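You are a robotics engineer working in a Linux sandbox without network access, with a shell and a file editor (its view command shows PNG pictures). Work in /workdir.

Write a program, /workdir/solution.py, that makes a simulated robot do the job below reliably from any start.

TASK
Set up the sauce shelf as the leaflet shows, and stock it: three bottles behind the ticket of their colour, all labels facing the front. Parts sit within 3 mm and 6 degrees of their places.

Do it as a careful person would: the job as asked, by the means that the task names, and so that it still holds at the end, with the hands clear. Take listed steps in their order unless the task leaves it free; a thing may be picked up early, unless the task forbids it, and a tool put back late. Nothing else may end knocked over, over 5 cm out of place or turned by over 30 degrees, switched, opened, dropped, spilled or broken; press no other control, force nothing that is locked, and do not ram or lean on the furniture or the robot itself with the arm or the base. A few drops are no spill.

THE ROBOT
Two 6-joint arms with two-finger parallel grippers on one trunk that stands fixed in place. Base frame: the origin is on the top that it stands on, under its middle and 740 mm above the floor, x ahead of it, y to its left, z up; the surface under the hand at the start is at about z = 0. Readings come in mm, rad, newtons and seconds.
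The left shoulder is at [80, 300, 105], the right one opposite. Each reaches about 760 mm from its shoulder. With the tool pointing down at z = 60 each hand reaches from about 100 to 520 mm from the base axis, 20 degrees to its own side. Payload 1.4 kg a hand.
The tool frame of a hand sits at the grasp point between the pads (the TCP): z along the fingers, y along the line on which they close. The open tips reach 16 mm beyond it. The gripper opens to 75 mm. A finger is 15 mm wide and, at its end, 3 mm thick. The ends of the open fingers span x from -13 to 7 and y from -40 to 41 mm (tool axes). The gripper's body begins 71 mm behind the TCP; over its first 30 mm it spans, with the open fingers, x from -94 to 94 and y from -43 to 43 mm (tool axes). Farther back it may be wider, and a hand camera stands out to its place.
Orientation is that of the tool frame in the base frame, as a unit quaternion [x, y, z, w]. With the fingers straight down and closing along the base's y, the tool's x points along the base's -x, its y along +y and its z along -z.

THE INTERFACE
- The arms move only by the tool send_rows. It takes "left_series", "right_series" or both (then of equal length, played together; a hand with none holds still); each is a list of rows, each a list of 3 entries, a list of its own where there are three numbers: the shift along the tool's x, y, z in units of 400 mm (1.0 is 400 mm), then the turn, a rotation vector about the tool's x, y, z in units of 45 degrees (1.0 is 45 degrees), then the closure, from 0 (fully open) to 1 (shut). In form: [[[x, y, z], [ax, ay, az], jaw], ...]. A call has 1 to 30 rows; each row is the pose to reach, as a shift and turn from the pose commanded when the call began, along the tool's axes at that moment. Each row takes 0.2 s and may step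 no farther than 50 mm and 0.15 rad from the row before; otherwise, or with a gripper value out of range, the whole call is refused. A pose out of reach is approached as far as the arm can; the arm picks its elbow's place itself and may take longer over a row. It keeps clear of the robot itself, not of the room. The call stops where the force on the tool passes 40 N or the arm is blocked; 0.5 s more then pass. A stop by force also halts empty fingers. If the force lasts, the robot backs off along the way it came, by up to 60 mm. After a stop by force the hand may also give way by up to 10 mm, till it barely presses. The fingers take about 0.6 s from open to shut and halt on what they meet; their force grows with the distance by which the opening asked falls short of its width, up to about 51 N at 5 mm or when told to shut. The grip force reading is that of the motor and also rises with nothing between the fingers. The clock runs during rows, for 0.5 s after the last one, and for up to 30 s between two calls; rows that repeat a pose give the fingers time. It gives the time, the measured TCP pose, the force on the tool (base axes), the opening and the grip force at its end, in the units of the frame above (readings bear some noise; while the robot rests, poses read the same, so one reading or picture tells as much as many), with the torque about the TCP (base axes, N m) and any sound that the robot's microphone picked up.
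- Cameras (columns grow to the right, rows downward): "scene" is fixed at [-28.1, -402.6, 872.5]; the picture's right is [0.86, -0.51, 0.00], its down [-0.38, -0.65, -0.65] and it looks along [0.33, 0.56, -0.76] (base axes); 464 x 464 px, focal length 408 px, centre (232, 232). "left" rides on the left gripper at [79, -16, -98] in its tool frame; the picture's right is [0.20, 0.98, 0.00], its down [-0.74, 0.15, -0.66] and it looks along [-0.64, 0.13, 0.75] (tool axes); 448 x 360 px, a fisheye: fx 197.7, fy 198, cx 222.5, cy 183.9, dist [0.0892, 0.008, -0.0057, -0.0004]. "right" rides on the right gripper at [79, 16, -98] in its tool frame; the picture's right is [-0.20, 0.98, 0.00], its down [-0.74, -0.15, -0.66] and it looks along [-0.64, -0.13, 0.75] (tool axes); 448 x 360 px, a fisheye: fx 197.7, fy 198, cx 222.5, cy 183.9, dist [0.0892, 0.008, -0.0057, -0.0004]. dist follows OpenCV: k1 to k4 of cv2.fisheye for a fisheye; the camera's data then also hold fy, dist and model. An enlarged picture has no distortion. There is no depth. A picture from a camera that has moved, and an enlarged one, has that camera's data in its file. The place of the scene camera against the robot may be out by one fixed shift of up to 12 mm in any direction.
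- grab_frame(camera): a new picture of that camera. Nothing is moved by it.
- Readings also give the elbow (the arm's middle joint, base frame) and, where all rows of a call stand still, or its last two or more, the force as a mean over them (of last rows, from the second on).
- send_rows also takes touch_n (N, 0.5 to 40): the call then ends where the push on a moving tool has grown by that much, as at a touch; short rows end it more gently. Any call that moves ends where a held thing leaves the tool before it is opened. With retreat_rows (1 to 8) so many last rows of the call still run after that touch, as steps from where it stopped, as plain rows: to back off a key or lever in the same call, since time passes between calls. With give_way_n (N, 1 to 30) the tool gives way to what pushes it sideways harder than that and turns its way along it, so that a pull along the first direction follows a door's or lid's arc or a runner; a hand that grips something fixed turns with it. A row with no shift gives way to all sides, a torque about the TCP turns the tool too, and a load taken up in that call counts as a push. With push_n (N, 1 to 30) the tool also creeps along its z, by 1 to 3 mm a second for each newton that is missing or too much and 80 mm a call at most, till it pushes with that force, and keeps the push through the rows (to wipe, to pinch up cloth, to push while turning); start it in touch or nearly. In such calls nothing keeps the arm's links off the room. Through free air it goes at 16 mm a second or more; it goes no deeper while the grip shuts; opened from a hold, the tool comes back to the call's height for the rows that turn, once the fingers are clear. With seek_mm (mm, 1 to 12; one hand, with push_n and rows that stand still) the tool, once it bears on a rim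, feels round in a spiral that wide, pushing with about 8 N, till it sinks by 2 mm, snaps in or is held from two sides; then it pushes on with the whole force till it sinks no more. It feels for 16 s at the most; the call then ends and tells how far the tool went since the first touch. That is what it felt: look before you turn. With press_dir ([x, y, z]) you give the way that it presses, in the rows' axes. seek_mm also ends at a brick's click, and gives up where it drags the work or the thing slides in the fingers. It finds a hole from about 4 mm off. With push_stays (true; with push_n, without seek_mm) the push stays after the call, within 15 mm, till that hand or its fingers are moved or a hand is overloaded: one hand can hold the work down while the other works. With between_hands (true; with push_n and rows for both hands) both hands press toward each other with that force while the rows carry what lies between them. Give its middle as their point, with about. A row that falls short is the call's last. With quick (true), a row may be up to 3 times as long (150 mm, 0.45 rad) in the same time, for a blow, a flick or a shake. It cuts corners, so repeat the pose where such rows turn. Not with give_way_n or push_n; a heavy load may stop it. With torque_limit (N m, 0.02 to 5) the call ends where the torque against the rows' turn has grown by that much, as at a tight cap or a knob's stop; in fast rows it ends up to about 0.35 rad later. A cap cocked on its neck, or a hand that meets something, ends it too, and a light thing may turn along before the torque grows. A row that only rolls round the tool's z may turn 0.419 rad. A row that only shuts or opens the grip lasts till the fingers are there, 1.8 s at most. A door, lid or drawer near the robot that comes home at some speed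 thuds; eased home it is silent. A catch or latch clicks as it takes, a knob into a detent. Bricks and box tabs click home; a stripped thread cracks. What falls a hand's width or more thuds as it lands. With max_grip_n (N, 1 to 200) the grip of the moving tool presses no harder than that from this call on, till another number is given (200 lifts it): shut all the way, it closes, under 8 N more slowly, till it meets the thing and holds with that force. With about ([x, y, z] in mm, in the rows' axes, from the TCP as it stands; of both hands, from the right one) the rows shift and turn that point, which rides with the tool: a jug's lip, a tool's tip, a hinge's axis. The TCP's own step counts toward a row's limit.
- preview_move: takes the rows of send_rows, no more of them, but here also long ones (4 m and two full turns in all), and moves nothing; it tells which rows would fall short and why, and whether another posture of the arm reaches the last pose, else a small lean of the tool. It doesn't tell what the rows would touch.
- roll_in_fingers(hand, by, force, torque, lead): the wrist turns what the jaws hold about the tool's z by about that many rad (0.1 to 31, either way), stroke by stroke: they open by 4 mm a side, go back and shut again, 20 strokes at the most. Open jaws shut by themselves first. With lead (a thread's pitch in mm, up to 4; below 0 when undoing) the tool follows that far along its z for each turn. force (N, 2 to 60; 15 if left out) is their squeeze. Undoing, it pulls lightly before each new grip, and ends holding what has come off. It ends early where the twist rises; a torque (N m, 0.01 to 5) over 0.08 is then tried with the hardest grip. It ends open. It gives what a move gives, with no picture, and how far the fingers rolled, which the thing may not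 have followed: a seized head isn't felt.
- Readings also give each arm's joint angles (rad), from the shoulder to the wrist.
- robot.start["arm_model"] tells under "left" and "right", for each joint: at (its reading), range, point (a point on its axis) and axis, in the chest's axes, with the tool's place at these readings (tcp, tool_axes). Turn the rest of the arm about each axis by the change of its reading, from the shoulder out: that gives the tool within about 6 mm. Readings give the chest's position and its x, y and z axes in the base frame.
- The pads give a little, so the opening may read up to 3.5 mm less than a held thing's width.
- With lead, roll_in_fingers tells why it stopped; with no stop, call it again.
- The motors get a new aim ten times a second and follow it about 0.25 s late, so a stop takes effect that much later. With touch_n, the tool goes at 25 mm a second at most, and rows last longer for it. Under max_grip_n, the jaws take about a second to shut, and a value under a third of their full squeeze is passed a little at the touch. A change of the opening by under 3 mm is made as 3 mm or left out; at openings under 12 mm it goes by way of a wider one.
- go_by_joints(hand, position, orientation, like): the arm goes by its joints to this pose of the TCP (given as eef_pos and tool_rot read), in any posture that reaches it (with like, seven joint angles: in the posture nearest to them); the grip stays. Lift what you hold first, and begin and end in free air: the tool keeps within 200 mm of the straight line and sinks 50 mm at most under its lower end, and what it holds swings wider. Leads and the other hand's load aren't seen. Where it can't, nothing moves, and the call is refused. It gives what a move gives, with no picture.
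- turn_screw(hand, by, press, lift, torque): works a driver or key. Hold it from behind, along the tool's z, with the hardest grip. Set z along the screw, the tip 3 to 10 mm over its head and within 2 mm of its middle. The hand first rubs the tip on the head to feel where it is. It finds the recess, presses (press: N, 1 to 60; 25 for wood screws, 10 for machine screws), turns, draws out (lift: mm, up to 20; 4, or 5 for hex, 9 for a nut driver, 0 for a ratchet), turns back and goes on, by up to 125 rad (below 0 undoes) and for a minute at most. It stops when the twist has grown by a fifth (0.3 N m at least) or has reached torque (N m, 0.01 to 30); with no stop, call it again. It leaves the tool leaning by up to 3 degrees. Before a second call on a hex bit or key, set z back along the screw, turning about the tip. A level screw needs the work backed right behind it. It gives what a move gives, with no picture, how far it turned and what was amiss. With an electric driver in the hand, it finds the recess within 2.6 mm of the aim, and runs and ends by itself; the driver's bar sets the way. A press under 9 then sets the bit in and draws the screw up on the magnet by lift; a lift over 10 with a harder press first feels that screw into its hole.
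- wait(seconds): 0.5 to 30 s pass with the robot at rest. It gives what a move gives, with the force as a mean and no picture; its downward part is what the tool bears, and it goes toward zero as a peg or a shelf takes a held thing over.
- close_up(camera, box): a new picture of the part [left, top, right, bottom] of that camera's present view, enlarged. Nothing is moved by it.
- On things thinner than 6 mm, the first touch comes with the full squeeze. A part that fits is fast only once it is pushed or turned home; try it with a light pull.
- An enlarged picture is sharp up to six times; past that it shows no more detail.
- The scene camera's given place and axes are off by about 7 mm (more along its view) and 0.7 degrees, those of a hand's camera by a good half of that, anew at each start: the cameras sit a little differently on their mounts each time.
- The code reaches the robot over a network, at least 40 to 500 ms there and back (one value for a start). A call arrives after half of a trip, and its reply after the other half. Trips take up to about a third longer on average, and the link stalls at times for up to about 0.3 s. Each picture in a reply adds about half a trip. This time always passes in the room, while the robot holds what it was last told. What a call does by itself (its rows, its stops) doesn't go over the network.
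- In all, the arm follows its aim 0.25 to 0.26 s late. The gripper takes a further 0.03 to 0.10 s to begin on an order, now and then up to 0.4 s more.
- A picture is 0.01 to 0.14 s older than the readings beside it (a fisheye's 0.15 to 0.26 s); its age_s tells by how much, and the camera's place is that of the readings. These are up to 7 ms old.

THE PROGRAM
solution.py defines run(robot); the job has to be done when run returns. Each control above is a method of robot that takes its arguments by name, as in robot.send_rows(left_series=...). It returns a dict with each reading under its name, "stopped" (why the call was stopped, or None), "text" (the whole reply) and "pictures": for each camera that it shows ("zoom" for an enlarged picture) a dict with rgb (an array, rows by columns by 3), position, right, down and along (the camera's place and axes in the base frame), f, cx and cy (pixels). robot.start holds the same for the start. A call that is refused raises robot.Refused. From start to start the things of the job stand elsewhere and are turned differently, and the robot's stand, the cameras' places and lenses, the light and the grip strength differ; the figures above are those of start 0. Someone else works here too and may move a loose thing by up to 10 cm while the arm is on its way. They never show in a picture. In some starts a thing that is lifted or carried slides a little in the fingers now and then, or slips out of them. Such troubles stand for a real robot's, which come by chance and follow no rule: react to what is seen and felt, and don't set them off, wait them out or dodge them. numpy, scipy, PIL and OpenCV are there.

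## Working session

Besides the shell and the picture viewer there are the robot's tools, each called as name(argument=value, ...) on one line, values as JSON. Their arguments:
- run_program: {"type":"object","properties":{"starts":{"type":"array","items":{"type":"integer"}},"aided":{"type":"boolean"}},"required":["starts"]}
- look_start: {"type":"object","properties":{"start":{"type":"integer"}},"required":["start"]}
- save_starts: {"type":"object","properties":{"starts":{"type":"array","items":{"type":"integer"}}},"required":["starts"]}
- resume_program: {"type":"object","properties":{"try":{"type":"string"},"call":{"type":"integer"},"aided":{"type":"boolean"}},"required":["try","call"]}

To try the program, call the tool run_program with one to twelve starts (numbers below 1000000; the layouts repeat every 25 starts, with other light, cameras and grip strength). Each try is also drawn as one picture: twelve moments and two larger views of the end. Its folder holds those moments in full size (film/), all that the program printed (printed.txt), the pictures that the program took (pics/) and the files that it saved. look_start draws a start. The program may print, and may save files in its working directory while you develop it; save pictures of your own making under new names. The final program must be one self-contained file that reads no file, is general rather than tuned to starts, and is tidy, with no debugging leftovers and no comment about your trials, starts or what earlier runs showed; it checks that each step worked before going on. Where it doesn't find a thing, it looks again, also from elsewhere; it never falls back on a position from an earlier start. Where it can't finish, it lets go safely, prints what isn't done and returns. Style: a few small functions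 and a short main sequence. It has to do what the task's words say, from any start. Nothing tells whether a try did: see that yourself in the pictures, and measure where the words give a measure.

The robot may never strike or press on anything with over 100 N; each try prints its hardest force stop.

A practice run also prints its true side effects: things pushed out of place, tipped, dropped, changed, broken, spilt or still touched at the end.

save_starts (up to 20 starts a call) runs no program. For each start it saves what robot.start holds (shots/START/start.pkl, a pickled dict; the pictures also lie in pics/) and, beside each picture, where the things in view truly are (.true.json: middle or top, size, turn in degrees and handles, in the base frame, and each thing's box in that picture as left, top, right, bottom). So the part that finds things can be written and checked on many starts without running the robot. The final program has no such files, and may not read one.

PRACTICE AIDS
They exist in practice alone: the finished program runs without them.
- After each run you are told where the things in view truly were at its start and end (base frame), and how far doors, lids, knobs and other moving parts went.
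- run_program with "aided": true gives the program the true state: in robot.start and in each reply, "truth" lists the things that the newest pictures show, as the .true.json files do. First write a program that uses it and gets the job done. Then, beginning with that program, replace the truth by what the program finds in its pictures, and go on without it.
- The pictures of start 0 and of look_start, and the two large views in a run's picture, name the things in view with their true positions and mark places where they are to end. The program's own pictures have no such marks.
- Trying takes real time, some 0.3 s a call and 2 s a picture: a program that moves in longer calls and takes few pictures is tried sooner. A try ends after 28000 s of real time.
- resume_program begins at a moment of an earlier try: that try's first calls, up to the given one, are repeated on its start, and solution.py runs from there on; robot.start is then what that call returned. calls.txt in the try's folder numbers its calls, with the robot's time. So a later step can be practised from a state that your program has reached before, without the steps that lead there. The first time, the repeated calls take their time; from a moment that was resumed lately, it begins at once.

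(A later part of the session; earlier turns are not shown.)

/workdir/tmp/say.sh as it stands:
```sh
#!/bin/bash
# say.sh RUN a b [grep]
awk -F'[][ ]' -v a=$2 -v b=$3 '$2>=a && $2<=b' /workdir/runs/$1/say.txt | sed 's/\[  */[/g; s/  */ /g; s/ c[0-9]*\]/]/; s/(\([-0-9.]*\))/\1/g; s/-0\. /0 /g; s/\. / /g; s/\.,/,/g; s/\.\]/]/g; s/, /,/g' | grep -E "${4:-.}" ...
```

```bash
cd /workdir && cat src/plan.py; cat src/label.py; cat tmp/b1.py; cat tmp/score.py
```

```text
from survey import *

# A place is a pose on a parent (None is the bench). Grasps are poses of the tool on a thing, each with
# the width between the pads and the poses that the tool can back off to. A way is a list of poses
# that lead into a place, in its axes. A hold is a grasp at one place, and a leg joins two holds.
Place = namedtuple("Place", "parent local")
Grasp = namedtuple("Grasp", "tool width exits merit")
Hold = namedtuple("Hold", "ease arm grasp place outside way")
Leg = namedtuple("Leg", "pick put")


def kind(thing):
    return thing.shape.name.split()[-1]


def opening_for(thing, grasp, letting_go):
    return grasp.width + (7.0 if letting_go else 15.0) + 10 * (thing.shape is BOARD)


def feet_of(thing):
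    """The points with which a thing first meets its place."""
    boxes = thing.shape.boxes
    boxes = boxes[boxes[:, 2] - boxes[:, 5] < (boxes[:, 2] - boxes[:, 5]).min() + 1]
    return np.vstack([boxes[:, :3] + boxes[:, 3:6] * (side, 0, -1) for side in (-1, 1)])


def depth_at(thing, place):
    """How deep a thing sits in what it stands on."""
    if kind(thing) == "header" and place.parent:
        return POCKET if place.parent.shape is BOARD else RACK_TOP - place.local[2, 3]
    return -feet_of(thing)[0, 2]


def place_of(thing):
    return Place(thing.parent, thing.on_parent)


def pose_of(place):
    return place.parent.T @ place.local if place.parent else place.local


def trial_grasps(shape):
    """Rows of x, z, heading, lean, width and merit."""
    if is_round(shape):
        return [(0, 114, heading, lean, 2 * CAP_RADIUS, 1 - abs(lean - 25) / 300)
                for heading in range(0, 360, 10) for lean in (-30, -20, -10, 0, 10, 20, 30, 35, 40, 45, 50, 60)]
    half, thick, top = shape.boxes[0, 3:6] * [1, 2, 2]
    depths = {"header": (1, 6, 14, 26), "board": (6, 26, 51, 81, 106, 121)}.get(shape.name, (7,))
    by_faces = [(x * half, top - depth, heading, lean, thick, 1 - 0.3 * abs(x) - abs(lean - 15) / 400)
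                for x in (-0.88, -0.6, -0.3, 0, 0.3, 0.6, 0.88) if abs(x) * half < half - 10
                for depth in depths for heading in (0, 180) for lean in range(-60, 101, 10)]
    by_edges = [(0, top - depth, heading, lean, 2 * half, 0.4 + depth / 100)
                for depth in (0, 6) for heading in (-90, 90) for lean in (-10, 0, 10, 20)]
    return by_faces + by_edges * ("ticket" in shape.name)


def exit_along(shape, tool, direction):
    """Where the open hand is clear of a thing after moving that way, if it is not in its own way."""
    poses = pose(np.outer(np.arange(0.0, 125, 10), direction)) @ tool
    hand = np.vstack([PALM, BRACKET * [1, 0, 1, 1]])
    free = (distances(carry(poses, hand[:, :3]), np.eye(4), shape.boxes) - hand[:, 3]).min(1) > 8
    clear = distances(carry(poses, FINGER[:, :3] * [1, 0, 1]), np.eye(4), shape.boxes).min(1) > 10
    clear[:3] = False
    return poses[clear.argmax()] if clear.any() and free[:clear.argmax() + 1].all() else None


def grasps_for(shape):
    """The grasps in which the pads lie well on a thing and the rest of the hand is clear of it."""
    grasps = []
    for x, z, heading, lean, width, merit in trial_grasps(shape):
        tool = pose((x, 0, z), tool_axes(rad(heading), rad(lean)))
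        exits = [exit_along(shape, tool, direction) for direction in (-tool[:3, 2], UP, (np.sign(x), 0, 0.2))]
        exits = [T for T in exits if T is not None]
        if exits and distances(at(tool, (0, 0, 8))[None], np.eye(4), shape.boxes) < 1:
            grasps.append(Grasp(tool, width, np.array((exits * 3)[:3]), merit))
    return grasps


GRASPS = {shape.name: grasps_for(shape) for shape in (DIVIDER, FENCE, BOARD, HEADER, *TICKETS.values(), *BOTTLES.values())}


def load_room(cell, thing, poses):
    """How far a thing at each of these poses stays from the others."""
    points = carry(poses, outline(thing.shape))
    solids = [(t.T, t.shape.boxes) for t in cell.things if t is not thing] + list(cell.bounds.values())
    return np.min([distances(points, T, boxes).min(-1) for T, boxes in solids
                   if (abs(carry(inv(T), poses[:, :3, 3])[:, None] - boxes[:, :3]) < boxes[:, 3:6] + 220).all(2).any()]
                  + [np.full(len(poses), 99.0)], 0)


def way_of(thing, steps):
    """Poses from rows of how far a thing's foot is to the back and up, and how many degrees it leans."""
    foot, steps = pose(feet_of(thing).mean(0)), np.array(steps, float)
    return foot @ pose(np.c_[0 * steps[:, 0], steps[:, :2]], turn(0, rad(steps[:, 2]))) @ inv(foot)


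def ways_to(cell, thing, place):
    """The ways into or out of a place that the thing fits through, each with its merit."""
    depth, parent = depth_at(thing, place), place.parent.shape.name if place.parent else None
    aside = {"board": 14, "fence": -10, "ticket": -5, "header": -16}.get(kind(thing), 0) * np.sign(place.local[0, 0])
    if is_round(thing.shape) and parent:
        ways = [(merit - abs(tilt) / 60, [(-ahead - 15, 66, tilt), (-ahead, 55, tilt * (ahead > 20)),
                                          (-ahead, 10, tilt * ahead / 200), (-min(ahead, 4), 9, 0)])
                for merit, ahead in ((1.0, 24), (0.93, 48), (0.85, 95), (0.6, -1)) for tilt in (0, -12, 12)
                if place.local[1, 3] - ahead > ROWS_Y[-1] - 6]
    elif is_round(thing.shape):
        ways = [(1.0, [(0, 140, 0), (0, 14, 0)]), (0.9, [(0, 24, 0), (0, 14, 0)])]
    elif parent is None:
        return [(1.0, np.array([np.eye(4)] * 2))]
    else:
        ways = [(merit, [(aside * (parent != "rack"), depth + up, 0), (0, depth + min(up - 1, 14), 0)])
                for merit, up in ((1.0, 50), (0.96, 24), (0.88, 9))]
        # Tabs that are nearly out of their slots have room to lean.
        ways += [(0.9 - abs(tilt) / 25, [(0, depth + 11, 1.5 * tilt), (0, depth + 3, tilt), (0, depth - 7, 0.4 * tilt), (0, depth - 14, 0.1 * tilt)])
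                 for tilt in (-7, -3.5, -2, 2, 3.5, 7) if thing.shape is BOARD and (parent == "rack" or tilt * place.local[0, 0] < 3)]
    ways = [(merit, way_of(thing, [*steps, (0, 0, 0)])) for merit, steps in ways]
    least, checked = -3.5 if is_round(thing.shape) else 0.5, 2 if thing.shape is BOARD else -1
    return [(merit, way) for merit, way in ways if load_room(cell, thing, pose_of(place) @ way[:checked]).min() > least]


def reach_ease(arm, tools, exact=True):
    """How well the arm gets to tool poses; for exact work it should not be nearly straight."""
    Q, margin = arm.ik(tools)
    return np.minimum(ramp(margin, -0.02, 0.14), ramp(Q[..., 2], 0.5, 1.25).clip(0.12)) if exact else ramp(margin, -0.02, 0.06)


def holds_at(cell, thing, place, arm, grasps, letting_go, other_at=None):
    """For each grasp, how easily the hand gets at a thing in a place and moves it in or out."""
    T, ways, holds = pose_of(place), ways_to(cell, thing, place), []
    for _, alike in itertools.groupby(grasps, lambda grasp: grasp.width):
        alike = list(alike)
        tools, exits = np.array([g.tool for g in alike]), np.array([g.exits for g in alike]).swapaxes(0, 1)
        room = Room(cell, arm, opening_for(thing, alike[0], letting_go), skip=[thing],
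                    other_at=PARKED[cell.other(arm).side] if other_at is None else other_at)
        best = [Hold(0.0, arm, grasp, place, None, None) for grasp in alike]

        def ease_of(poses, so_far, exact):
            ease = np.minimum(so_far, reach_ease(arm, T @ poses, exact))
            ease[ease > 0] = np.minimum(ease[ease > 0], ramp(room(arm.ik(T @ poses[ease > 0])[0]), -2.0, 4.0))
            return ease

        for merit, way in ways:
            ease = np.array([merit * hold.grasp.merit > hold.ease for hold in best], float)
            for i, step in enumerate(way[::-1]):
                ease = ease_of(step @ tools, ease, i == 0 and way[0, 2, 2] > 0.9999)
            outside = pose(exits[..., :3, 3], way[0, :3, :3] @ exits[..., :3, :3])
            outs = np.array([ease_of(poses, ease, False) * (1 - 0.02 * i) for i, poses in enumerate(outside)])
            best = [max(hold, Hold(merit * hold.grasp.merit * outs[out, i], arm, hold.grasp, place, outside[out, i], way),
                        key=lambda hold: hold.ease) for i, (hold, out) in enumerate(zip(best, outs.argmax(0)))]
        holds += best
    return holds


def ease_of_taking(cell, arm, thing):
    return max(hold.ease for hold in holds_at(cell, thing, place_of(thing), arm, GRASPS[thing.shape.name], False))


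@contextlib.contextmanager
def supposed_at(thing, T):
    """Lets a thing on the bench count as standing elsewhere for a while."""
    thing.local, before = T @ inv(thing.T) @ thing.local, thing.local
    yield
    thing.local = before


def joints_at(hold, step):
    return hold.arm.ik(pose_of(hold.place) @ hold.way[step] @ hold.grasp.tool)[0]


def worth(legs):
    """How promising a plan is: every hold should be easy, the last above all, and the ways few and short."""
    ease = np.sqrt(np.prod([hold.ease for leg in legs for hold in leg]) * legs[-1].put.ease) * 0.7 ** (len(legs) - 1)
    return ease and ease * (1 - sum(way_length(*(joints_at(hold, 0) for hold in leg)) for leg in legs) / 9000)


def has_route(cell, thing, leg):
    """Whether the arm can get from where the thing has been lifted to where it starts down."""
    arm, grasp = leg.pick.arm, leg.pick.grasp
    room = Room(cell, arm, grasp.width, Load(thing.shape, inv(grasp.tool)), [thing], PARKED[cell.other(arm).side])
    return route(room, *(joints_at(hold, 0) for hold in leg), cell.rng, (250,)) is not None


def some_of(cell, holds, count):
    """A varied choice among the better holds."""
    eases = np.array([hold.ease for hold in holds])
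    return [holds[i] for i in sorted(np.argsort(-eases * cell.rng.uniform(0, 1, len(holds)) ** 2)[:count]) if eases[i] > 0]


def also_at(cell, thing, place, holds, letting_go, other_at=None):
    """The grasps of these holds at another place: pairs of the hold there and the hold that it came from."""
    return [pair for arm, own in ((arm, [h for h in holds if h.arm is arm]) for arm in cell.arms.values()) if own
            for pair in zip(holds_at(cell, thing, place, arm, [h.grasp for h in own], letting_go, other_at), own)]


def best_at(cell, thing, place, holds, letting_go, other_at=None, luck=0.1):
    pairs = also_at(cell, thing, place, holds, letting_go, other_at)
    return max(pairs, key=lambda pair: pair[0].ease * pair[1].ease * cell.rng.uniform(1 - luck, 1))


def halfway_places(cell, thing):
    """Where a grasp could be changed: the bench for a bottle, a free slot for a ticket, else the air."""
    if kind(thing) == "ticket":
        slots = [(cell.holder, x, 0, HOLDER_TOP) for x in IN_HOLDER] + [(cell.deck, x, TICKET_Y, DECK_TOP) for x in LANES.values()]
        return [Place(parent, flat(x, y, yaw, z)) for parent, x, y, z in slots for yaw in (0, np.pi)
                if all(norm(at(parent.T, (x, y, z)) - t.T[:3, 3]) > 20 for t in cell.named("ticket") if t is not thing)]
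    if is_round(thing.shape):
        spots = np.array([*itertools.product(np.arange(130, 520, 30.0), np.arange(-330, 560, 30.0), [0]), thing.T[:3, 3] * [1, 1, 0]])
        spots, tilts = spots[~taken_by(cell, 45, thing)(spots)], [0]
    else:
        spots, tilts = np.array(list(itertools.product((230, 300, 370), (-120, -40, 40, 120), (130, 170, 220)))), (-25, 0, 25)
    turns = (turn(2, rad(np.arange(0, 360, 15)))[:, None] @ turn(1, rad(tilts))).reshape(-1, 3, 3)
    return [Place(None, T) for T in pose(spots[:, None], turns).reshape(-1, 4, 4)]


def relays(cell, thing, picks, puts):
    """Pairs of legs with a change of grasp between them."""
    picks, puts, places, found = some_of(cell, picks, 40), some_of(cell, puts, 40), halfway_places(cell, thing), []
    poses, in_air = np.array([pose_of(place) for place in places]), kind(thing) not in ("bottle", "ticket")
    promise = np.prod([np.max([h.ease * h.grasp.merit * reach_ease(h.arm, poses @ h.grasp.tool)
                               * reach_ease(h.arm, raised(poses @ h.grasp.tool, 50), False) for h in holds], 0)
                       for holds in (picks, puts)], 0)
    order = np.argsort(-promise * (cell.rng.uniform(0.8, 1, len(poses)) - norm(poses[:, :2, 3] - thing.T[:2, 3]) / 3000))[:1200]
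    if in_air:
        order = order[load_room(cell, thing, poses[order]) > 35]
    for i in order[:70]:
        put, pick = best_at(cell, thing, places[i], picks, True, luck=0.8 if in_air else 0.1)
        if put.ease:
            onward = best_at(cell, thing, places[i], puts, False, joints_at(put, -1) if in_air else None)
            if in_air and onward[0].ease:
                put, _ = best_at(cell, thing, places[i], [pick], True, joints_at(onward[0], -1))
            found.append([Leg(pick, put), Leg(*onward)])
        if sum(worth(legs) > 0.45 * promise.max() ** 0.75 for legs in found) > 3:
            break
    return found


def first_with_route(cell, thing, options, least=0.0):
    options = sorted((legs for legs in options if worth(legs) > least), key=worth, reverse=True)
    return next((legs for legs in options[:3] + options[3::6][:4] if all(has_route(cell, thing, leg) for leg in legs)), [])


def present_hold(arm):
    """The hold that an arm has on its load, which may have slid since it was taken."""
    tool, grasp = inv(arm.held.on_parent), arm.grasp
    grasp = grasp._replace(tool=tool, exits=tool @ inv(grasp.tool) @ grasp.exits)
    return Hold(1.0, arm, grasp, Place(None, arm.held.T), None, np.array([np.eye(4)] * 2))


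def plan(cell, thing, places, may_relay=True, luck=0.0):
    """The legs that bring a thing to one of the places; none if no way is found. Luck varies the choice."""
    grasps = [g._replace(merit=g.merit * cell.rng.uniform(1 - luck, 1)) for g in GRASPS[thing.shape.name]]

    def holds(place, letting_go):
        return [h for arm in cell.arms.values() for h in holds_at(cell, thing, place, arm, grasps, letting_go) if h.ease]

    picks = [present_hold(thing.parent)] if isinstance(thing.parent, Arm) else holds(place_of(thing), False)
    legs = first_with_route(cell, thing, [[Leg(pick, put)] for place in places for put, pick in also_at(cell, thing, place, picks, True)])
    least = worth(legs) * 0.5 ** thing.setbacks if legs else 0.0
    if not may_relay or least > 0.5:
        return legs
    sides = [(picks, [hold for place in places for hold in holds(place, True)])]
    if kind(thing) not in ("bottle", "ticket"):
        sides = [([h for h in picks if h.arm is arm], [h for h in sides[0][1] if h.arm is not arm]) for arm in cell.arms.values()]
    for these, those in sides:
        if these and those and 0.55 * max(hold.ease for hold in these) ** 0.5 * max(hold.ease for hold in those) > least:
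            better = first_with_route(cell, thing, relays(cell, thing, these, those), least)
            legs, least = (better, worth(better)) if better else (legs, least)
    return legs
from body import *

LABEL_ANGLES, LABEL_HEIGHTS = np.arange(-180.0, 180), np.arange(12, 76, 0.5)
PAPER_AND_INK = {"green bottle": ((0.1, 0.45, 0.18), (0.7, 0.75, 0.65)),
                 "yellow bottle": ((0.75, 0.6, 0.07), (0.15, 0.12, 0.05)),
                 "black bottle": ((0.12, 0.15, 0.14), (0.75, 0.7, 0.5))}


def label_print(name):
    """The side of a bottle, unrolled: patches of (from, to) degrees, (from, to) height and colour."""
    paper, ink = np.array(PAPER_AND_INK[name])
    letters = [(a - 4, a + 4, 47.5, 55, 0.55) for a in (-43, -34, -24, -13, 2.2, 12.3, 22.5, 33.5, 44)]
    inked = [(-103, 103, 18.2, 69.6, 0), (-103, 103, 66.5, 67.5, 1), (-103, 103, 20.5, 21.5, 1), (-98, -74, 27, 62, 0.08),
             (-33, 33, 59, 62.5, 0.55), (-29, 29, 27.5, 33.5, 0.8), (-33, 33, 23, 25, 0.4), *letters]
    patches = [(*place, paper + share * (ink - paper)) for *place, share in inked]
    patches += [(-16, 6, 38.5, 43, (0.7, 0.13, 0.08)), (6, 18, 40, 43, (0.7, 0.13, 0.08)),
                (64.5, 99.5, 28.4, 48.8, 0.75), (66.5, 97, 33, 47.3, 0.4)]
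    image = np.zeros((len(LABEL_HEIGHTS), len(LABEL_ANGLES), 3)) + (0.28, 0.15, 0.13)
    for a, b, low, high, colour in patches:
        image[np.ix_((LABEL_HEIGHTS >= low) & (LABEL_HEIGHTS < high), (LABEL_ANGLES >= a) & (LABEL_ANGLES < b))] = colour
    return image


def relief(image, weight):
    """Colours without the shading round the bottle."""
    image = np.log(cv2.GaussianBlur(image, (0, 0), 1.2) + 0.12)
    return image - (image * weight[..., None]).sum(0) / (weight.sum(0)[:, None] + 1e-6)


def unrolled(cell, picture, bottle):
    """The bottle's side as the picture shows it: its points, colours and how well each is seen."""
    normals = np.c_[np.sin(rad(LABEL_ANGLES)), -np.cos(rad(LABEL_ANGLES)), 0 * LABEL_ANGLES]
    points = 25 * normals + LABEL_HEIGHTS[:, None, None] * UP
    C = inv(picture.T) @ bottle.T
    eye, uv = inv(C)[:3, 3], picture.project(carry(C, points))
    weight = ramp(((eye - points) * normals).sum(2) / norm(eye - points), 0.15, 0.5) * picture.shows(uv)
    for other in cell.things:
        if other is not bottle and norm(other.T[:3, 3] - bottle.T[:3, 3]) < 300:
            seen = weight > 0
            weight[seen] *= ~behind(points[seen], eye, inv(bottle.T) @ other.T, other.shape.boxes, 2.0)
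    return points, sample(picture.balanced(), uv), weight


def round_about(a, b):
    """Sums of products of two unrolled sides, for each turn of the second."""
    return np.fft.irfft(np.fft.rfft(a, axis=1) * np.conj(np.fft.rfft(b, axis=1)), axis=1)


def match_label(cell, picture, bottle):
    """The label's best fit: its score, its lead over other turns, its turn, its rise and where it is seen."""
    points, colours, weight = unrolled(cell, picture, bottle)
    if weight.sum() < (4500 if bottle.labelled else 1500):
        return 0.0, 0.0, 0.0, 0.0, None
    seen, printed = relief(colours, weight), relief(label_print(bottle.shape.name), np.ones(weight.shape))
    rises, scores = np.arange(-10, 11), []
    for rise in rises:
        wanted = np.roll(printed, rise, 0)
        power = round_about(weight, (wanted ** 2).sum(2)).sum(0)
        scores.append(round_about(seen * weight[..., None], wanted).sum((0, 2)) / np.sqrt(power + 0.002 * weight.sum()))
    scores = np.array(scores) / np.sqrt((seen ** 2 * weight[..., None]).sum() + 1e-6)
    rise, shift = np.unravel_index(scores.argmax(), scores.shape)
    around = np.roll(scores.max(0), -shift)
    on_label = weight * np.roll(abs(LABEL_ANGLES) < 106, shift)
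    middle = (points * on_label[..., None]).sum((0, 1)) / (on_label.sum() + 1e-6)
    return around[0], around[0] - around[20:-20].max(), wrap(rad(shift)), rises[rise] / 2, middle


def read_label(cell, picture, bottle):
    """Learns from a picture which way a bottle's label faces; tells whether it could be read."""
    score, lead, turned, rise, middle = match_label(cell, picture, bottle)
    if score < 0.58 or lead < (0.06 if bottle.labelled else 0.03):
        return False
    if abs(turned) > rad(5) or not bottle.labelled:
        bottle.doubt([0, 0, 0, 0, 0, 3.0])
    C = inv(picture.T) @ bottle.T @ flat(0, 0, turned, rise)
    J = pixel_motion(picture, C, carry(flat(0, 0, -turned), [middle]))[1][0]
    cell.belief.pin(picture.camera, bottle, C, J / (0.6 * norm(J[:, :3]).mean()))
    picture.T, bottle.labelled = picture.camera.T, True
    return True
"""per bottle placement: belief vs truth by stage.  b1.py RUNGLOB"""
import sys; sys.path.insert(0,'/workdir/tmp')
from log import *
from score import final
from scipy.optimize import least_squares
PL={'lane divider':[(x,7.5) for x in DIVIDER_X],'front fence':[(0,-73)],'back board':[(0,89)],'price ticket':[(x,-92.5) for x in(-64,0,64)],'shelf deck':[(0,0)]}
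def true_deck(T):
    d=next(t for t in T if 'deck' in t['name']); x0=np.r_[d['centre'][:2],d['yaw']]
    def res(x):
        D=inv(flat(x[0],x[1],rad(x[2]))); o=[(x[2]-x0[2])/.29,*((x[:2]-x0[:2])/.29)]
        for t in T:
            if t['name'] in PL and 'deck' not in t['name']:
                p=at(D,t['centre'])[:2]; w=min(PL[t['name']],key=lambda w:norm(p-w))
                if norm(p-w)<3: o+=list((p-w)/.5)
        return o
    x=least_squares(res,x0).x; return flat(x[0],x[1],rad(x[2]))
NAME={'green':'mild','yellow':'medium','black':'hot'}
def rows(G):
    T=final(G); D=inv(true_deck(T)); out=[]
    S=G.snaps
    def both(i,k):
        l=S[i]; c=G.cell(S[i+1]) if S[i+1]['call']==l['call']+1 else None
        return c
    cur=None
    for i,l in enumerate(S[:-1]):
        by=l['by']; st=l['state']; h=[a['held'] for a in st['arms'].values() if a['held'] is not None]
        if 'look_at_feet' in by and h and 'bottle' in st['things'][h[0]]['name']: cur=(i,h[0])
        if 'let_go' in by and 'glance' in by and cur:
            j,k=cur; cur=None
            # next state without motion of the bottle
            after=G.cell(next(m for m in G.L if 'state' in m and m['call']>=l['call'] and m is not l and G.L.index(m)>G.L.index(l)) if False else S[i+1]); before=G.cell(S[i-1]); t=after.things[k]
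            if t.parent is not after.deck: continue
            nm=NAME[t.shape.name.split()[0]]; goal=np.array([LANES[t.shape.name.split()[0]],min((59.5,7.5,-44.5),key=lambda y:abs(y-t.on_parent[1,3]))])
            def tr(L):
                P=[at(D,u['centre']) for u in L or [] if u['name'].startswith(nm)]; P=[p for p in P if norm(p[:2]-goal)<15]
                return P[0][:2]-goal if P else np.full(2,np.nan)
            end=G.end(); 
            out.append(np.r_[l['call'],goal,l['cam']=='left',before.things[k].on_parent[:2,3]-goal,t.on_parent[:2,3]-goal,tr(l['truth']),tr(T),end.things[k].on_parent[:2,3]-goal])
    return np.array(out)
if __name__=='__main__':
    A=[]
    for g in sys.argv[1:]:
        for r in sorted(glob.glob('/workdir/runs/'+g)):
            R=rows(Log(r)); A.append(np.c_[np.full(len(R),int(r.split('start')[-1])),R])
    A=np.vstack(A); np.save('/workdir/tmp/b1.npy',A); np.set_printoptions(precision=1,suppress=True,linewidth=200)
    def s(n,X): X=X[~np.isnan(X).any(1)]; print(n,len(X),'mean',X.mean(0).round(2).tolist(),'sd',X.std(0).round(2).tolist(),'>3:',(norm(X)>3).mean().round(2))
    for y in (59.5,7.5,-44.5):
        B=A[A[:,3]==y]; print('row',y)
        s(' released belief',B[:,5:7]); s(' seen belief',B[:,7:9]); s(' true',B[:,9:11]); s(' true end',B[:,11:13]); s(' true-released',B[:,9:11]-B[:,5:7]); s(' true-seen',B[:,9:11]-B[:,7:9]); s(' end-true',B[:,11:13]-B[:,9:11]); s(' trueend-review',B[:,11:13]-B[:,13:15])
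"""true final offsets: score.py RUNGLOB..."""
import sys; sys.path.insert(0,'/workdir/tmp')
from log import *
def final(G):
    last=[l for l in G.snaps if l['truth']]
    end=last[-1]['call']; T=list(last[-1]['truth'])
    moved=max([l['call'] for l in G.L if l['kind']=='snap' and any(a['held'] is not None for a in l['state']['arms'].values())])
    for l in last[::-1]:
        if l['call']>moved+3:
            for t in l['truth']:
                if not any(u['name']==t['name'] and norm(np.subtract(u['centre'],t['centre']))<15 for u in T): T.append(t)
    return T
W={'lane divider':[(x,7.5,53,90,180) for x in DIVIDER_X],'front fence':[(0,-73,50,0,180)],'back board':[(0,88.7,99,0,180)],'header sign':[(0,88.7,197,0,360)],'price ticket':[(x,-92.3,47,0,360) for x in(-64,0,64)],
 **{n+' sauce bottle':[(x,y,95,0,360) for y in ROWS_Y] for n,x in(('mild',-64),('medium',0),('hot',64))}}
if __name__=='__main__':
  for g in sys.argv[1:]:
    for r in sorted(glob.glob('/workdir/runs/'+g)):
        G=Log(r); T=final(G); d=next(t for t in T if 'deck' in t['name']); D=inv(flat(*d['centre'][:2],rad(d['yaw']))); o=[]; n=0
        for t in T:
            if t['name'] in W:
                p=at(D,t['centre']); w=min(W[t['name']],key=lambda w:norm(p-w[:3])); e=p-w[:3]; a=(t['yaw']-d['yaw']-w[3]+w[4]/2)%w[4]-w[4]/2; n+=1
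                if norm(e)>2.5 or abs(a)>3.5: o.append(f"{t['name'].split()[0]}{w[:2]}:{e.round(1).tolist()},{a:.0f}")
        print(r.split('/')[-1],n,' '.join(o))
```

```bash
cd /workdir && cat tmp/recorder.py; cat tmp/resume.py; cat tmp/log.py; cat build.py; ls runs | tail -30
```

```text
# ---- development only
import pickle as _pk, time as _tm, sys as _sys, traceback as _tb
_LOG = open("log.pkl", "wb")
_N = [0, 0.0]
_SAY = open("say.txt", "w")
def _state(cell):
    ix = {id(t): i for i, t in enumerate(cell.things)}
    fr = lambda f: dict(part=f.part, local=f.local, name=f.shape.name if f.shape else None, white=getattr(f, "white", None),
                        extra={k: v for k, v in vars(f).items() if k not in ("belief", "shape", "part", "parent", "local", "white", "home")},
                        home=f.home and (ix.get(id(f.home.parent)), f.home.local),
                        parent=None if f.parent is None else getattr(f.parent, "side", ix.get(id(f.parent))))
    return dict(x=cell.belief.x.copy(), P=cell.belief.P.copy(), things=[fr(t) for t in cell.things], cams={k: fr(c) for k, c in cell.cameras.items()},
                bounds=dict(cell.bounds), arms={s: dict(read=a.read, gap=a.gap, grasp=a.grasp and tuple(a.grasp), command=a.command, opening=a.opening, held=ix.get(id(a.held))) for s, a in cell.arms.items()})
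def _dump(**k):
    _pk.dump(dict(k, call=_N[0], clock=_N[1]), _LOG); _LOG.flush()
def say(*a):
    a = [str(x).replace("np.float64", "").replace("array", "") for x in a]
    print(f"[{_N[0]} {_N[1]:.0f}s c{_tm.process_time():.0f}]", *a, flush=True, file=_SAY)
def mark(cell):
    _dump(kind="mark", state=_state(cell)); say("MARK")
class _Rec:
    def __init__(s, robot):
        s.r, s.start, s.Refused, s.last = robot, robot.start, robot.Refused, None
        _dump(kind="start", reply=dict(robot.start))
    def __getattr__(s, name):
        def call(**k):
            _N[0] += 1
            r = getattr(s.r, name)(**k); _N[1] = r.get("clock", _N[1]); s.last = r
            _dump(kind="call", name=name, args=k, reply={a: b for a, b in r.items() if a != "pictures"})
            if r.get("stopped") or "out of reach" in r["text"]: say("STOP", r.get("stopped"), [l for l in r["text"].split("\n") if "reach" in l])
            if "sound" in r["text"] or "heard" in r["text"]: say("SOUND", [l for l in r["text"].split("\n") if "sound" in l or "heard" in l])
            return r
        return call
_init, _snap, _locate, _match = Cell.__init__, Cell.snap, Cell.locate, Cell.match
def _i(s, robot): _init(s, _Rec(robot)); _CELL.append(s)
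_CELL = []
def _s(s, name, box=None):
    p = _snap(s, name, box); r = s.robot.last
    _dump(kind="snap", cam=name, box=box, data=r["pictures"][name if box is None else "zoom"], truth=r.get("truth"), state=_state(s), by=[f.name for f in _tb.extract_stack()[-5:-1]])
    return p
def _m(s, *a, **k): m = _match(s, *a, **k); s.last = getattr(s, "last", []) + [(m.count, round(m.share, 2))]; return m
def _l(s, picture, thing, *a, **k):
    s.last = []; before = inv(picture.camera.T) @ thing.T; ok = _locate(s, picture, thing, *a, **k); e = untwist(inv(before) @ inv(picture.camera.T) @ thing.T)
    say("   locate", thing.shape.name, "ok" if ok else "NO", s.last, e[:3].round(1), np.degrees(e[3:]).round(1)); return ok
Cell.__init__, Cell.snap, Cell.locate, Cell.match = _i, _s, _l, _m
np.set_printoptions(precision=2, suppress=True, linewidth=200)
def _after(name, f, before=None):
    g = globals().get(name)
    def w(*a, **k):
        if before: before(*a, **k)
        r = g(*a, **k); f(r, *a, **k); return r
    globals()[name] = w
def _hold(h): return (h.arm.side[0], round(h.ease, 2), h.grasp.tool[:3, 3].round(), round(np.degrees(np.arctan2(-h.grasp.tool[2, 0], -h.grasp.tool[2, 2]))), round(h.grasp.width), h.way[0, 1:3, 3].round())
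def _deg(x): return (x * [1, 1, 1, 57.3, 57.3, 57.3]).round(1)
_H = [None]
_after("choose", lambda r, *a: say("PLAN", r[0].shape.name, [_hold(h) for leg in r[1] for h in leg]), lambda cell, *a: mark(cell))
_after("insert", lambda *a: None, lambda cell, arm, hold: _H.__setitem__(0, hold))
_after("swoop", lambda r, cell, arm, *a: say("swoop", feet_off(arm.held, _H[0].place)[[0, -1]].round(1).tolist(), (r * 1000).round()))
_after("lower", lambda r, cell, arm, hold, a, b: say("lower", b, feet_off(arm.held, hold.place)[[0, -1]].round(1).tolist()))
_after("look_at_feet", lambda r, cell, hold, *eyes: say("feet", len(eyes), feet_off(hold.arm.held, hold.place)[[0, -1]].round(1).tolist()))
_after("sinks_in", lambda r, cell, arm, hold, d: say("sinks", r, feet_off(arm.held, hold.place)[[0, -1]].round(1).tolist()))
_after("check", lambda r, cell, t: say("CHECK", t.shape.name, _deg(untwist(inv(t.local) @ t.on_parent))))
_after("settle", lambda r, cell, arm, T, *a, **k: arm.held and say("settled", _deg(untwist(inv(T @ arm.held.on_parent) @ arm.held.T))))
_after("leans", lambda r, cell, board, header: say("LEANS", r, at(inv(cell.deck.T), middle_of(header)).round(1)))
_after("stand", lambda r, cell, arm, hold: say("stood", feet_off(arm.held, hold.place).round(1).tolist()), lambda cell, arm, hold: _H.__setitem__(0, hold))
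_after("pick_up", lambda r, cell, thing, hold: say("HELD gap", hold.arm.gap, _deg(untwist(thing.local @ hold.grasp.tool))))
_after("let_go", lambda r, cell, hold: say("SITS", _H[1].shape.name, _deg(untwist(inv(hold.place.local) @ _H[1].on_parent))), lambda cell, hold: _H.__setitem__(slice(1, 2), [hold.arm.held]))
_after("recover", lambda *a: None, lambda cell, trouble: (say("SETBACK", trouble), cell.snap("scene")))
_after("review", lambda r, cell: [say("REVIEW", t.shape.name, _deg(untwist(t.on_parent))) for t in cell.family(cell.deck)[1:]], mark)
def _wrap(run):
    def go(robot):
        try: run(robot)
        except Exception as e: say('CRASH', _tb.format_exc())
        else: say("FINISHED")
        finally:
            if _CELL:
                _CELL[0].snap("scene"); _dump(kind="end", state=_state(_CELL[0]))
                for t in _CELL[0].things: say("END", t.shape.name, t.T[:3, 3].round(1), round(np.degrees(yaw_of(t.T)), 1))
    return go
if "run" in globals(): run = _wrap(run)
_after("straighten", lambda r, cell, n: say("STRAIGHT", at(inv(cell.deck.T), middle_of(cell.named("header")[0])).round(1)), lambda cell, n: mark(cell))
_after("turn_rack", lambda r, cell, b: say("RACK", cell.rack.T[:2, 3].round(1), np.degrees(yaw_of(cell.rack.T)).round(1)), lambda cell, b: say("RACK was", cell.rack.T[:2, 3].round(1), np.degrees(yaw_of(cell.rack.T)).round(1)))
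_after("bottoms_out", lambda r, cell, arm, hold: say("BORNE", r))
"""python tmp/resume.py RUN CALL [extra.py]: dev build that goes on from the mark at that call."""
import sys,pickle,base64,zlib,subprocess,glob,numpy as np
run=glob.glob(f'/workdir/runs/{sys.argv[1]}')[0]; L=[]
with open(run+'/log.pkl','rb') as f:
    try:
        while True: L.append(pickle.load(f))
    except (EOFError,pickle.UnpicklingError): pass
marks=[l for l in L if l['kind']=='mark']; print('marks',[l['call'] for l in marks])
m=[l for l in L if 'state' in l and l['call']==int(sys.argv[2])][-1]; start=dict(L[0]['reply']); start.pop('truth',None)
start['pictures']={k:dict(p,rgb=np.zeros_like(p['rgb'])) for k,p in start['pictures'].items()}
blob=base64.b64encode(zlib.compress(pickle.dumps((start,m['state'],m['call'])))).decode()
open('/workdir/tmp/_resume.py','w').write(f'''
import base64 as _b, zlib as _z
def _restore(robot):
    start, S, _N[0] = _pk.loads(_z.decompress(_b.b64decode("{blob}")))
    class R:
        Refused = robot.Refused
        def __getattr__(s, n): return getattr(robot, n)
    r = R(); r.start = start; c = Cell(r)
    SH = {{s.name: s for s in [DECK, RACK, HOLDER, DIVIDER, FENCE, BOARD, HEADER, ANY_TICKET, *TICKETS.values(), *BOTTLES.values()]}}
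    c.belief.x, c.belief.P, c.bounds = S["x"].copy(), S["P"].copy(), dict(S["bounds"])
    for d in S["things"]:
        f = Frame(Belief(), None, d["local"], np.zeros(6), SH[d["name"]]); f.belief, f.part = c.belief, d["part"]; vars(f).update(d["extra"]); c.things.append(f)
    for f, d in zip(c.things, S["things"]): f.parent = None if d["parent"] is None else c.arms[d["parent"]] if isinstance(d["parent"], str) else c.things[d["parent"]]
    for k, d in S["cams"].items(): c.cameras[k].white, c.cameras[k].local = d["white"], d["local"]
    for k, d in S["arms"].items(): a = c.arms[k]; vars(a).update(d); a.held = None if d["held"] is None else c.things[d["held"]]
    for a in c.arms.values(): a.grasp = a.grasp and Grasp(*a.grasp)
    for f, d in zip(c.things, S["things"]): f.home = d.get("home") and Place(None if d["home"][0] is None else c.things[d["home"][0]], d["home"][1])
    c.deck, c.rack, c.holder = (next(t for t in c.things if t.shape is sh) for sh in (DECK, RACK, HOLDER))
    return c
def run(robot): set_up(_restore(robot))
run = _wrap(run)
''')
subprocess.run(['python','/workdir/build.py','dev','/workdir/tmp/_resume.py',*sys.argv[3:]])
import pickle,sys,json,time,glob,os
sys.path[:0]=['/workdir/tmp','/workdir/src']
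from dev import overlay,truth,xyy,true_frames,Image,mont
import importlib
for _m in 'survey plan handle job'.split():
    if os.path.exists(f'/workdir/src/{_m}.py'): globals().update({k:v for k,v in vars(importlib.import_module(_m)).items() if not k.startswith('__')})
SHAPES={s.name:s for s in [DECK,RACK,HOLDER,DIVIDER,FENCE,BOARD,HEADER,ANY_TICKET,*TICKETS.values(),*BOTTLES.values()]}
SHAPES['ticket holder']=HOLDER
class Log:
    def __init__(s,run):
        run=run if '/' in run else glob.glob(f'/workdir/runs/{run}')[0]; s.run=run; s.L=[]; s.number=int(run.split('start')[-1].split('_')[0])
        with open(run+'/log.pkl','rb') as f:
            try:
                while True: s.L.append(pickle.load(f))
            except (EOFError,pickle.UnpicklingError): pass
        s.start=s.L[0]['reply']; s.snaps=[l for l in s.L if l['kind']=='snap']; s.calls={l['call']:l for l in s.L if l['kind']=='call'}
    def grab_frame(s,camera,**k): return {'pictures':{camera:s.now['data'],'zoom':s.now['data']}}
    close_up=grab_frame
    def cell(s,l):
        c=Cell(s); S=l['state']; c.belief.x,c.belief.P=S['x'].copy(),S['P'].copy(); c.bounds=dict(S['bounds'])
        for d in S['things']:
            f=Frame(Belief(),None,d['local'],np.zeros(6)); f.belief,f.shape,f.part,f.local=c.belief,SHAPES[d['name']],d['part'],d['local']; vars(f).update(d['extra']); c.things.append(f)
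        for f,d in zip(c.things,S['things']): f.parent=None if d['parent'] is None else c.arms[d['parent']] if isinstance(d['parent'],str) else c.things[d['parent']]
        for k,d in S['cams'].items(): c.cameras[k].white=d['white']; c.cameras[k].local=d['local']; vars(c.cameras[k]).update(d['extra'])
        for k,d in S['arms'].items(): a=c.arms[k]; vars(a).update(d); a.held=None if d['held'] is None else c.things[d['held']]
        for a in c.arms.values(): a.grasp=a.grasp and Grasp(*a.grasp)
        for f,d in zip(c.things,S['things']): f.home=d.get('home') and Place(None if d['home'][0] is None else c.things[d['home'][0]],d['home'][1])
        for n,sh in(('deck',DECK),('rack',RACK),('holder',HOLDER)): setattr(c,n,next((t for t in c.things if t.shape is sh),None))
        return c
    def at(s,l):
        if isinstance(l,int): l=min(s.snaps,key=lambda x:abs(x['call']-l))
        s.now=l; c=s.cell(l); return c,c.snap(l['cam'],l['box'])
    def end(s): return s.cell([l for l in s.L if 'state' in l][-1])
def show(run,calls,out='/workdir/tmp/a.png',cols=4,size=448,lines=True):
    G=Log(run); ims=[]
    for l in G.snaps:
        if calls[0]<=l['call']<=calls[1] if isinstance(calls,tuple) else l['call'] in calls:
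            c,p=G.at(l); ims.append((l['call'],overlay(c,p,k=max(1,size//440),mask=False) if lines else p.rgb))
    mont(ims[:cols*4],out,cols=cols,size=size)
if __name__=='__main__':
    a=sys.argv[2]; calls=tuple(map(int,a.split('-'))) if '-' in a else list(map(int,a.split(',')))
    show(sys.argv[1],calls,cols=int(sys.argv[3]) if len(sys.argv)>3 else 4,size=int(sys.argv[4]) if len(sys.argv)>4 else 448,lines=len(sys.argv)<=5)
"""Concatenates src/*.py into solution.py.  python build.py [dev main_module]"""
import re, sys
ORDER = "geo shapes belief sight body label room motion survey plan handle job".split()
import os
def text(name):
    s = open(f"/workdir/src/{name}.py").read()
    return re.sub(r"^from (%s) import \*\n+" % "|".join(ORDER), "", s, flags=re.M).rstrip() + "\n"
parts = [text(n) for n in ORDER if os.path.exists(f"/workdir/src/{n}.py")]
head = open("/workdir/src/head.txt").read() if os.path.exists("/workdir/src/head.txt") else ""
out = head + "\n\n".join(parts)
if len(sys.argv) > 1:
    out += "\n\n" + open("/workdir/tmp/recorder.py").read()
    for extra in sys.argv[2:]:
        out += "\n\n" + open(extra).read()
open("/workdir/solution.py", "w").write(out)
print(len(out.splitlines()), "lines")
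025_start119
025_start120
025_start123
026_start103
026_start104
026_start107
026_start114
026_start117
026_start121
026_start122
026_start124
026_start131
026_start133
026_start138
026_start148
027_start117
028_start125
028_start126
028_start127
028_start130
028_start134
028_start140
028_start141
028_start142
028_start147
028_start156
028_start158
028_start173
029_start127
030_start130
```

```bash
cd /workdir && grep -h "stood" runs/028_*/say.txt | python -c "
import sys,re,numpy as np
A=np.array([np.mean(eval(l.split('stood')[1]),0) for l in sys.stdin]); print(len(A),A.mean(0).round(2),A.std(0).round(2),np.percentile(A[:,2],[0,5,25,50,75,95,100]))"
grep -n "def is_round" -A3 src/*.py; grep -n "def corners_of" -A6 src/*.py; grep -n "def in_sight" -A10 src/*.py; grep -n "def nearest_arm" -A4 src/*.py; grep -n "whole=" src/*.py; cat tmp/mock.py | head -120; tmp/say.sh 028_start125 395 470 | cut -c1-170
```

```text
153 [0.06 0.98 0.28] [1.78 1.62 1.19] [-3.05 -1.25 -0.45  0.2   0.8   2.07  6.4 ]
src/room.py:31:def is_round(shape):
src/room.py-32-    return shape.boxes[0, 6] > 0
src/room.py-33-
src/room.py-34-
src/survey.py:10:def corners_of(thing):
src/survey.py-11-    return carry(thing.T, outline(thing.shape))
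src/survey.py-12-
src/survey.py-13-
src/survey.py-14-def middle_of(thing):
src/survey.py-15-    return at(thing.T, thing.shape.boxes[0, :3])
src/survey.py-16-
src/survey.py:179:def in_sight(cell, point, eyes, thing):
src/survey.py-180-    """From which of the eyes the other things leave a point of a thing in view."""
src/survey.py-181-    others = [t for t in cell.things if t is not thing and norm(t.T[:2, 3] - point[:2]) < 260]
src/survey.py-182-    return ~np.any([behind(eyes, point, t.T, t.shape.boxes, 5.0) for t in others] + [eyes[:, 2] < 0], 0)
src/survey.py-183-
src/survey.py-184-
src/survey.py-185-def confirm_bottle(cell, picture, bottle):
src/survey.py-186-    """Keeps a bottle that may be there if a close look shows its cap, else forgets it."""
src/survey.py-187-    zoom = inspect(cell, picture, bottle, share=0.68)
src/survey.py-188-    twice = any(norm(other.T[:2, 3] - bottle.T[:2, 3]) < 48 for other in cell.named("bottle") if other is not bottle)
src/survey.py-189-    if zoom and not twice:
src/survey.py:18:def nearest_arm(cell, point):
src/survey.py-19-    """The nearest arm whose hand is empty."""
src/survey.py-20-    return min(cell.arms.values(), key=lambda arm: (arm.held is not None, norm(point - BASE[arm.side])))
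src/survey.py-21-
src/survey.py-22-
src/body.py:171:    def match(self, picture, thing, whole=False, slack=np.zeros((6, 6))):
src/body.py:184:    def locate(self, picture, thing, whole=False, slack=None, share=0.6, count=20):
src/handle.py:47:    return cell.locate(cell.snap(arm.side), block, whole=True, slack=slack_of(block))
src/handle.py:152:        cell.locate(picture, parent, whole=True, slack=slack_of(parent) if parent.parent and arm.held else None, count=12)
src/job.py:214:                if cell.locate(picture, board, whole=True) and cell.locate(picture, header):
src/survey.py:59:        match = cell.match(picture, thing, whole=True)
src/survey.py:62:    return cell.locate(picture, thing, whole=True)
src/survey.py:84:                cell.locate(pictures[-1], thing, whole=True, count=100)
src/survey.py:141:def inspect(cell, picture, thing, whole=False, share=0.6):
src/survey.py:166:        zoom, tickets = inspect(cell, pictures[-1], cell.holder, whole=True), cell.named("ticket")
"""dry run of set_up with a kinematic robot and no vision: python tmp/mock.py layouts"""
import sys; sys.path.insert(0,'/workdir/tmp')
from f2 import *
import job,handle,body,motion
class Mock:
    class Refused(Exception): pass
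    def __init__(s,c): s.c=c; s.cmd={k:a.read.copy() for k,a in c.arms.items()}; s.q=dict(s.cmd); s.gap={k:75. for k in BASE}; s.n=0; s.rows=0; s.pics=0; s.worst=[0,0]
    def reply(s):
        s.n+=1; r={'stopped':None,'text':''}
        for k in BASE: r[k+'_joint angles']=joints_to(k,s.q[k]); r[k+'_finger_gap']=s.gap[k]
        return r
    def go_by_joints(s,hand,like,**k): s.q[hand]=s.cmd[hand]=joints_of(hand,like); return s.reply()
    def send_rows(s,**k):
        (n,rows),=k.items(); h=n[:-7]; T0=last=fk(h,s.cmd[h]); assert 1<=len(rows)<=30; s.rows+=len(rows); json.dumps(rows)
        for a,b,j in rows:
            T=T0@twist(np.r_[np.array(a)*400,np.array(b)*rad(45)]); x=untwist(inv(last)@T); last=T; assert 0<=j<=1
            a=s.c.arms[h]; q=ik(h,T)[0]; q=q-(commands_for(a,q+a.error)-q); f=DRAG*s.c.rng.uniform(.8,1.2,6); s.q[h]=np.clip(s.q[h],q-f,q+f)
            s.worst=np.maximum(s.worst,[norm(x[:3]),norm(x[3:])])
        s.cmd[h]=ik(h,T)[0]; s.gap[h]=75*(1-j) if j<1 else s.c.arms[h].grasp.width-.5
        return s.reply()
    def grab_frame(s,camera,box=None):
        s.pics+=1; p=s.start['pictures'][camera]; return {'pictures':{camera:p,'zoom':p}}
    close_up=grab_frame
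body.Cell.locate=lambda *a,**k:True
handle.read_label=handle.bottoms_out=lambda *a:True
job.find_again=lambda c,t:print("find_again",xyy(t.T).round())
_c=job.choose
def choose(c,*a):
    t,legs=_c(c,*a); OUT.append(kind(t)[0].upper()+desc(legs,t)); return t,legs
job.choose=choose
if os.environ.get('V'):
    _l=handle.lower
    def lower(c,a,h,x,y):
        print('before',feet_off(a.held,h.place)[[0,-1]].round(1).tolist(),a.q.round(2)); _l(c,a,h,x,y); print(y,feet_off(a.held,h.place)[[0,-1]].round(1).tolist(),a.q.round(2))
    handle.lower=lower
for st in map(int,sys.argv[1:]):
    c=world(st); m=Mock(c); m.start=c.robot.start; c.robot=m; OUT=[]; t0=time.time(); c.belief.P*=0.01
    for a in c.arms.values(): a.command=a.read
    for b in c.named('bottle'): b.labelled=True
    if os.environ.get('N'):
        import itertools; _s=getattr(job,'_s',job.steps_of); job._s=_s; job.steps_of=lambda c:itertools.islice(_s(c),int(os.environ['N']))
    try:
        job.set_up(c)
        if not os.environ.get('N'): job.straighten(c,0); job.review(c); job.set_up(c); job.stand_down(c)
    except Setback as e: OUT.append('FAILED '+str(e))
    print(st,' '.join(OUT),'calls',m.n,'rows',m.rows,'pics',m.pics,m.worst.round(3),f'{time.time()-t0:.0f}s',flush=True)
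[400 672s] locate deck ok [(91,0.82)] [1.5 -0.1 0.5] [0.2 -0.3 0.3]
[401 672s] locate yellow ticket ok [(57,0.9),(59,0.88)] [0.1 -0.1 0 ] [-0.2 0 -0.6]
[401 672s] SITS yellow ticket [0.1 0 0 -0.2 0 -0.5]
[401 672s] MARK
[401 672s] PLAN green ticket [('l',0.94,([0,0,27]),10,3,([-5,62])),('l',0.66,([0,0,27]),10,3,([-5,62]))]
[403 677s] locate holder ok [(146,0.87),(146,0.86)] [1.5 -0.8 1.2] [0.1 -0.4 -0.2]
[404 677s] locate green ticket ok [(82,0.78),(82,0.78)] [0.1 0 0 ] [-0.7 0.1 0.2]
[406 681s] HELD gap 2.1 [0.3 -1.8 1.2 0.4 0.2 -0.4]
[410 689s] locate deck ok [(558,0.62),(559,0.59)] [2 -1 -0.4] [-0.1 -0.4 0.1]
[411 689s] locate green ticket ok [(29,0.9),(29,0.9)] [1.3 0.1 1.2] [0 -0.2 -0.2]
[413 694s] swoop [[-0.4,-0.7,14.8],[-0.4,-0.9,14.7]] [-1 9 -3 -2 -1 5]
[414 694s] locate deck ok [(142,0.79)] [1.9 -0.7 -0.1] [-0.2 -0.5 -0.1]
[414 694s] locate green ticket ok [(29,0.95),(28,1.0)] [0.1 0 -0.1] [0 0 -0]
[414 694s] feet 1 [[-1.9,-0.3,15.1],[-1.9,-0.3,14.8]]
[415 697s] swoop [[0.5,0.5,13.2],[0.5,0.6,13.3]] [0 4 -6 4 0 3]
[416 698s] lower 3.0 [[0.5,0.2,4.6],[0.5,0.3,4.7]]
[416 698s] sinks True [[0.5,0.2,4.6],[0.5,0.3,4.7]]
[417 700s] lower -2.0 [[0.9,-0.8,-0.5],[0.9,-0.8,-0.4]]
[418 700s] locate deck ok [(122,0.8)] [1 -0.5 0.1] [-0.1 -0.4 0 ]
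[418 700s] locate green ticket ok [(27,0.85),(20,0.74)] [-0.1 0 -0.1] [0 0.1 -0.1]
[418 700s] feet 1 [[-0.1,-0.2,-0.3],[-0.1,-0.3,-0.4]]
[422 704s] locate deck ok [(101,0.68)] [-1.4 -0.8 -0.6] [-0.2 0.1 0.3]
[423 704s] locate green ticket ok [(60,0.77),(61,0.77)] [-0.1 0.5 -0.1] [0.7 0 0.4]
[423 704s] SITS green ticket [-0.1 0.3 0 0.7 0 0.4]
[423 704s] MARK
[427 721s] locate yellow bottle ok [(60,0.98),(60,0.97)] [-2.5 0.1 -2.5] [-0.4 0.1 3.9]
[429 726s] locate yellow bottle ok [(60,0.91),(60,0.91)] [1.3 -1.8 -2.5] [0 0.1 -0.2]
[431 733s] locate black bottle ok [(62,0.94),(62,0.9)] [-1.5 -0.3 -2 ] [-0.3 0.2 -0.2]
[433 742s] locate black bottle ok [(57,0.76),(57,0.86)] [-3.5 -0.1 -2.2] [-0.1 0.1 0.1]
[435 748s] locate black bottle ok [(60,0.94),(60,0.92)] [0.2 4.9 3.6] [0.4 -0.4 -0.2]
[435 748s] PLAN black bottle [('r',0.92,([0,0,114]),50,37,([0,140])),('r',0.92,([0,0,114]),50,37,([-39,66]))]
[437 754s] locate black bottle ok [(55,0.9),(56,0.96)] [1.7 5.3 -0.9] [-0.2 0.2 -0.3]
[440 760s] HELD gap 37.0 [0.9 0.1 -1.6 -0.1 0.2 0 ]
[442 764s] STOP stopped in row 8 (right hand): the held thing left the tool; the commanded pose is now the measured one []
[443 765s] SETBACK the right arm stopped short (stopped in row 8 (right hand): the held thing left the tool; the commanded pose is now the measured one)
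[457 793s] locate black bottle ok [(62,0.86)] [1.1 2.8 1.5] [0.1 0 0.2]
[458 799s] MARK
[458 799s] PLAN black bottle [('r',0.91,([0,0,114]),50,37,([0,140])),('r',0.91,([0,0,114]),50,37,([-39,66]))]
[460 820s] locate black bottle ok [(58,0.94),(58,0.91)] [-2 0.9 -1.3] [-0.2 0 -0.2]
[464 827s] HELD gap 37.0 [2 0.1 -0.9 -0.3 0.2 0 ]
[468 834s] locate deck ok [(257,0.82),(257,0.85)] [-0.9 0.9 4.7] [-0.1 0.7 -0.4]
[469 834s] locate black bottle ok [(27,0.78),(37,0.93)] [-1.6 0.4 0 ] [1.4 1.2 -0.1]
```

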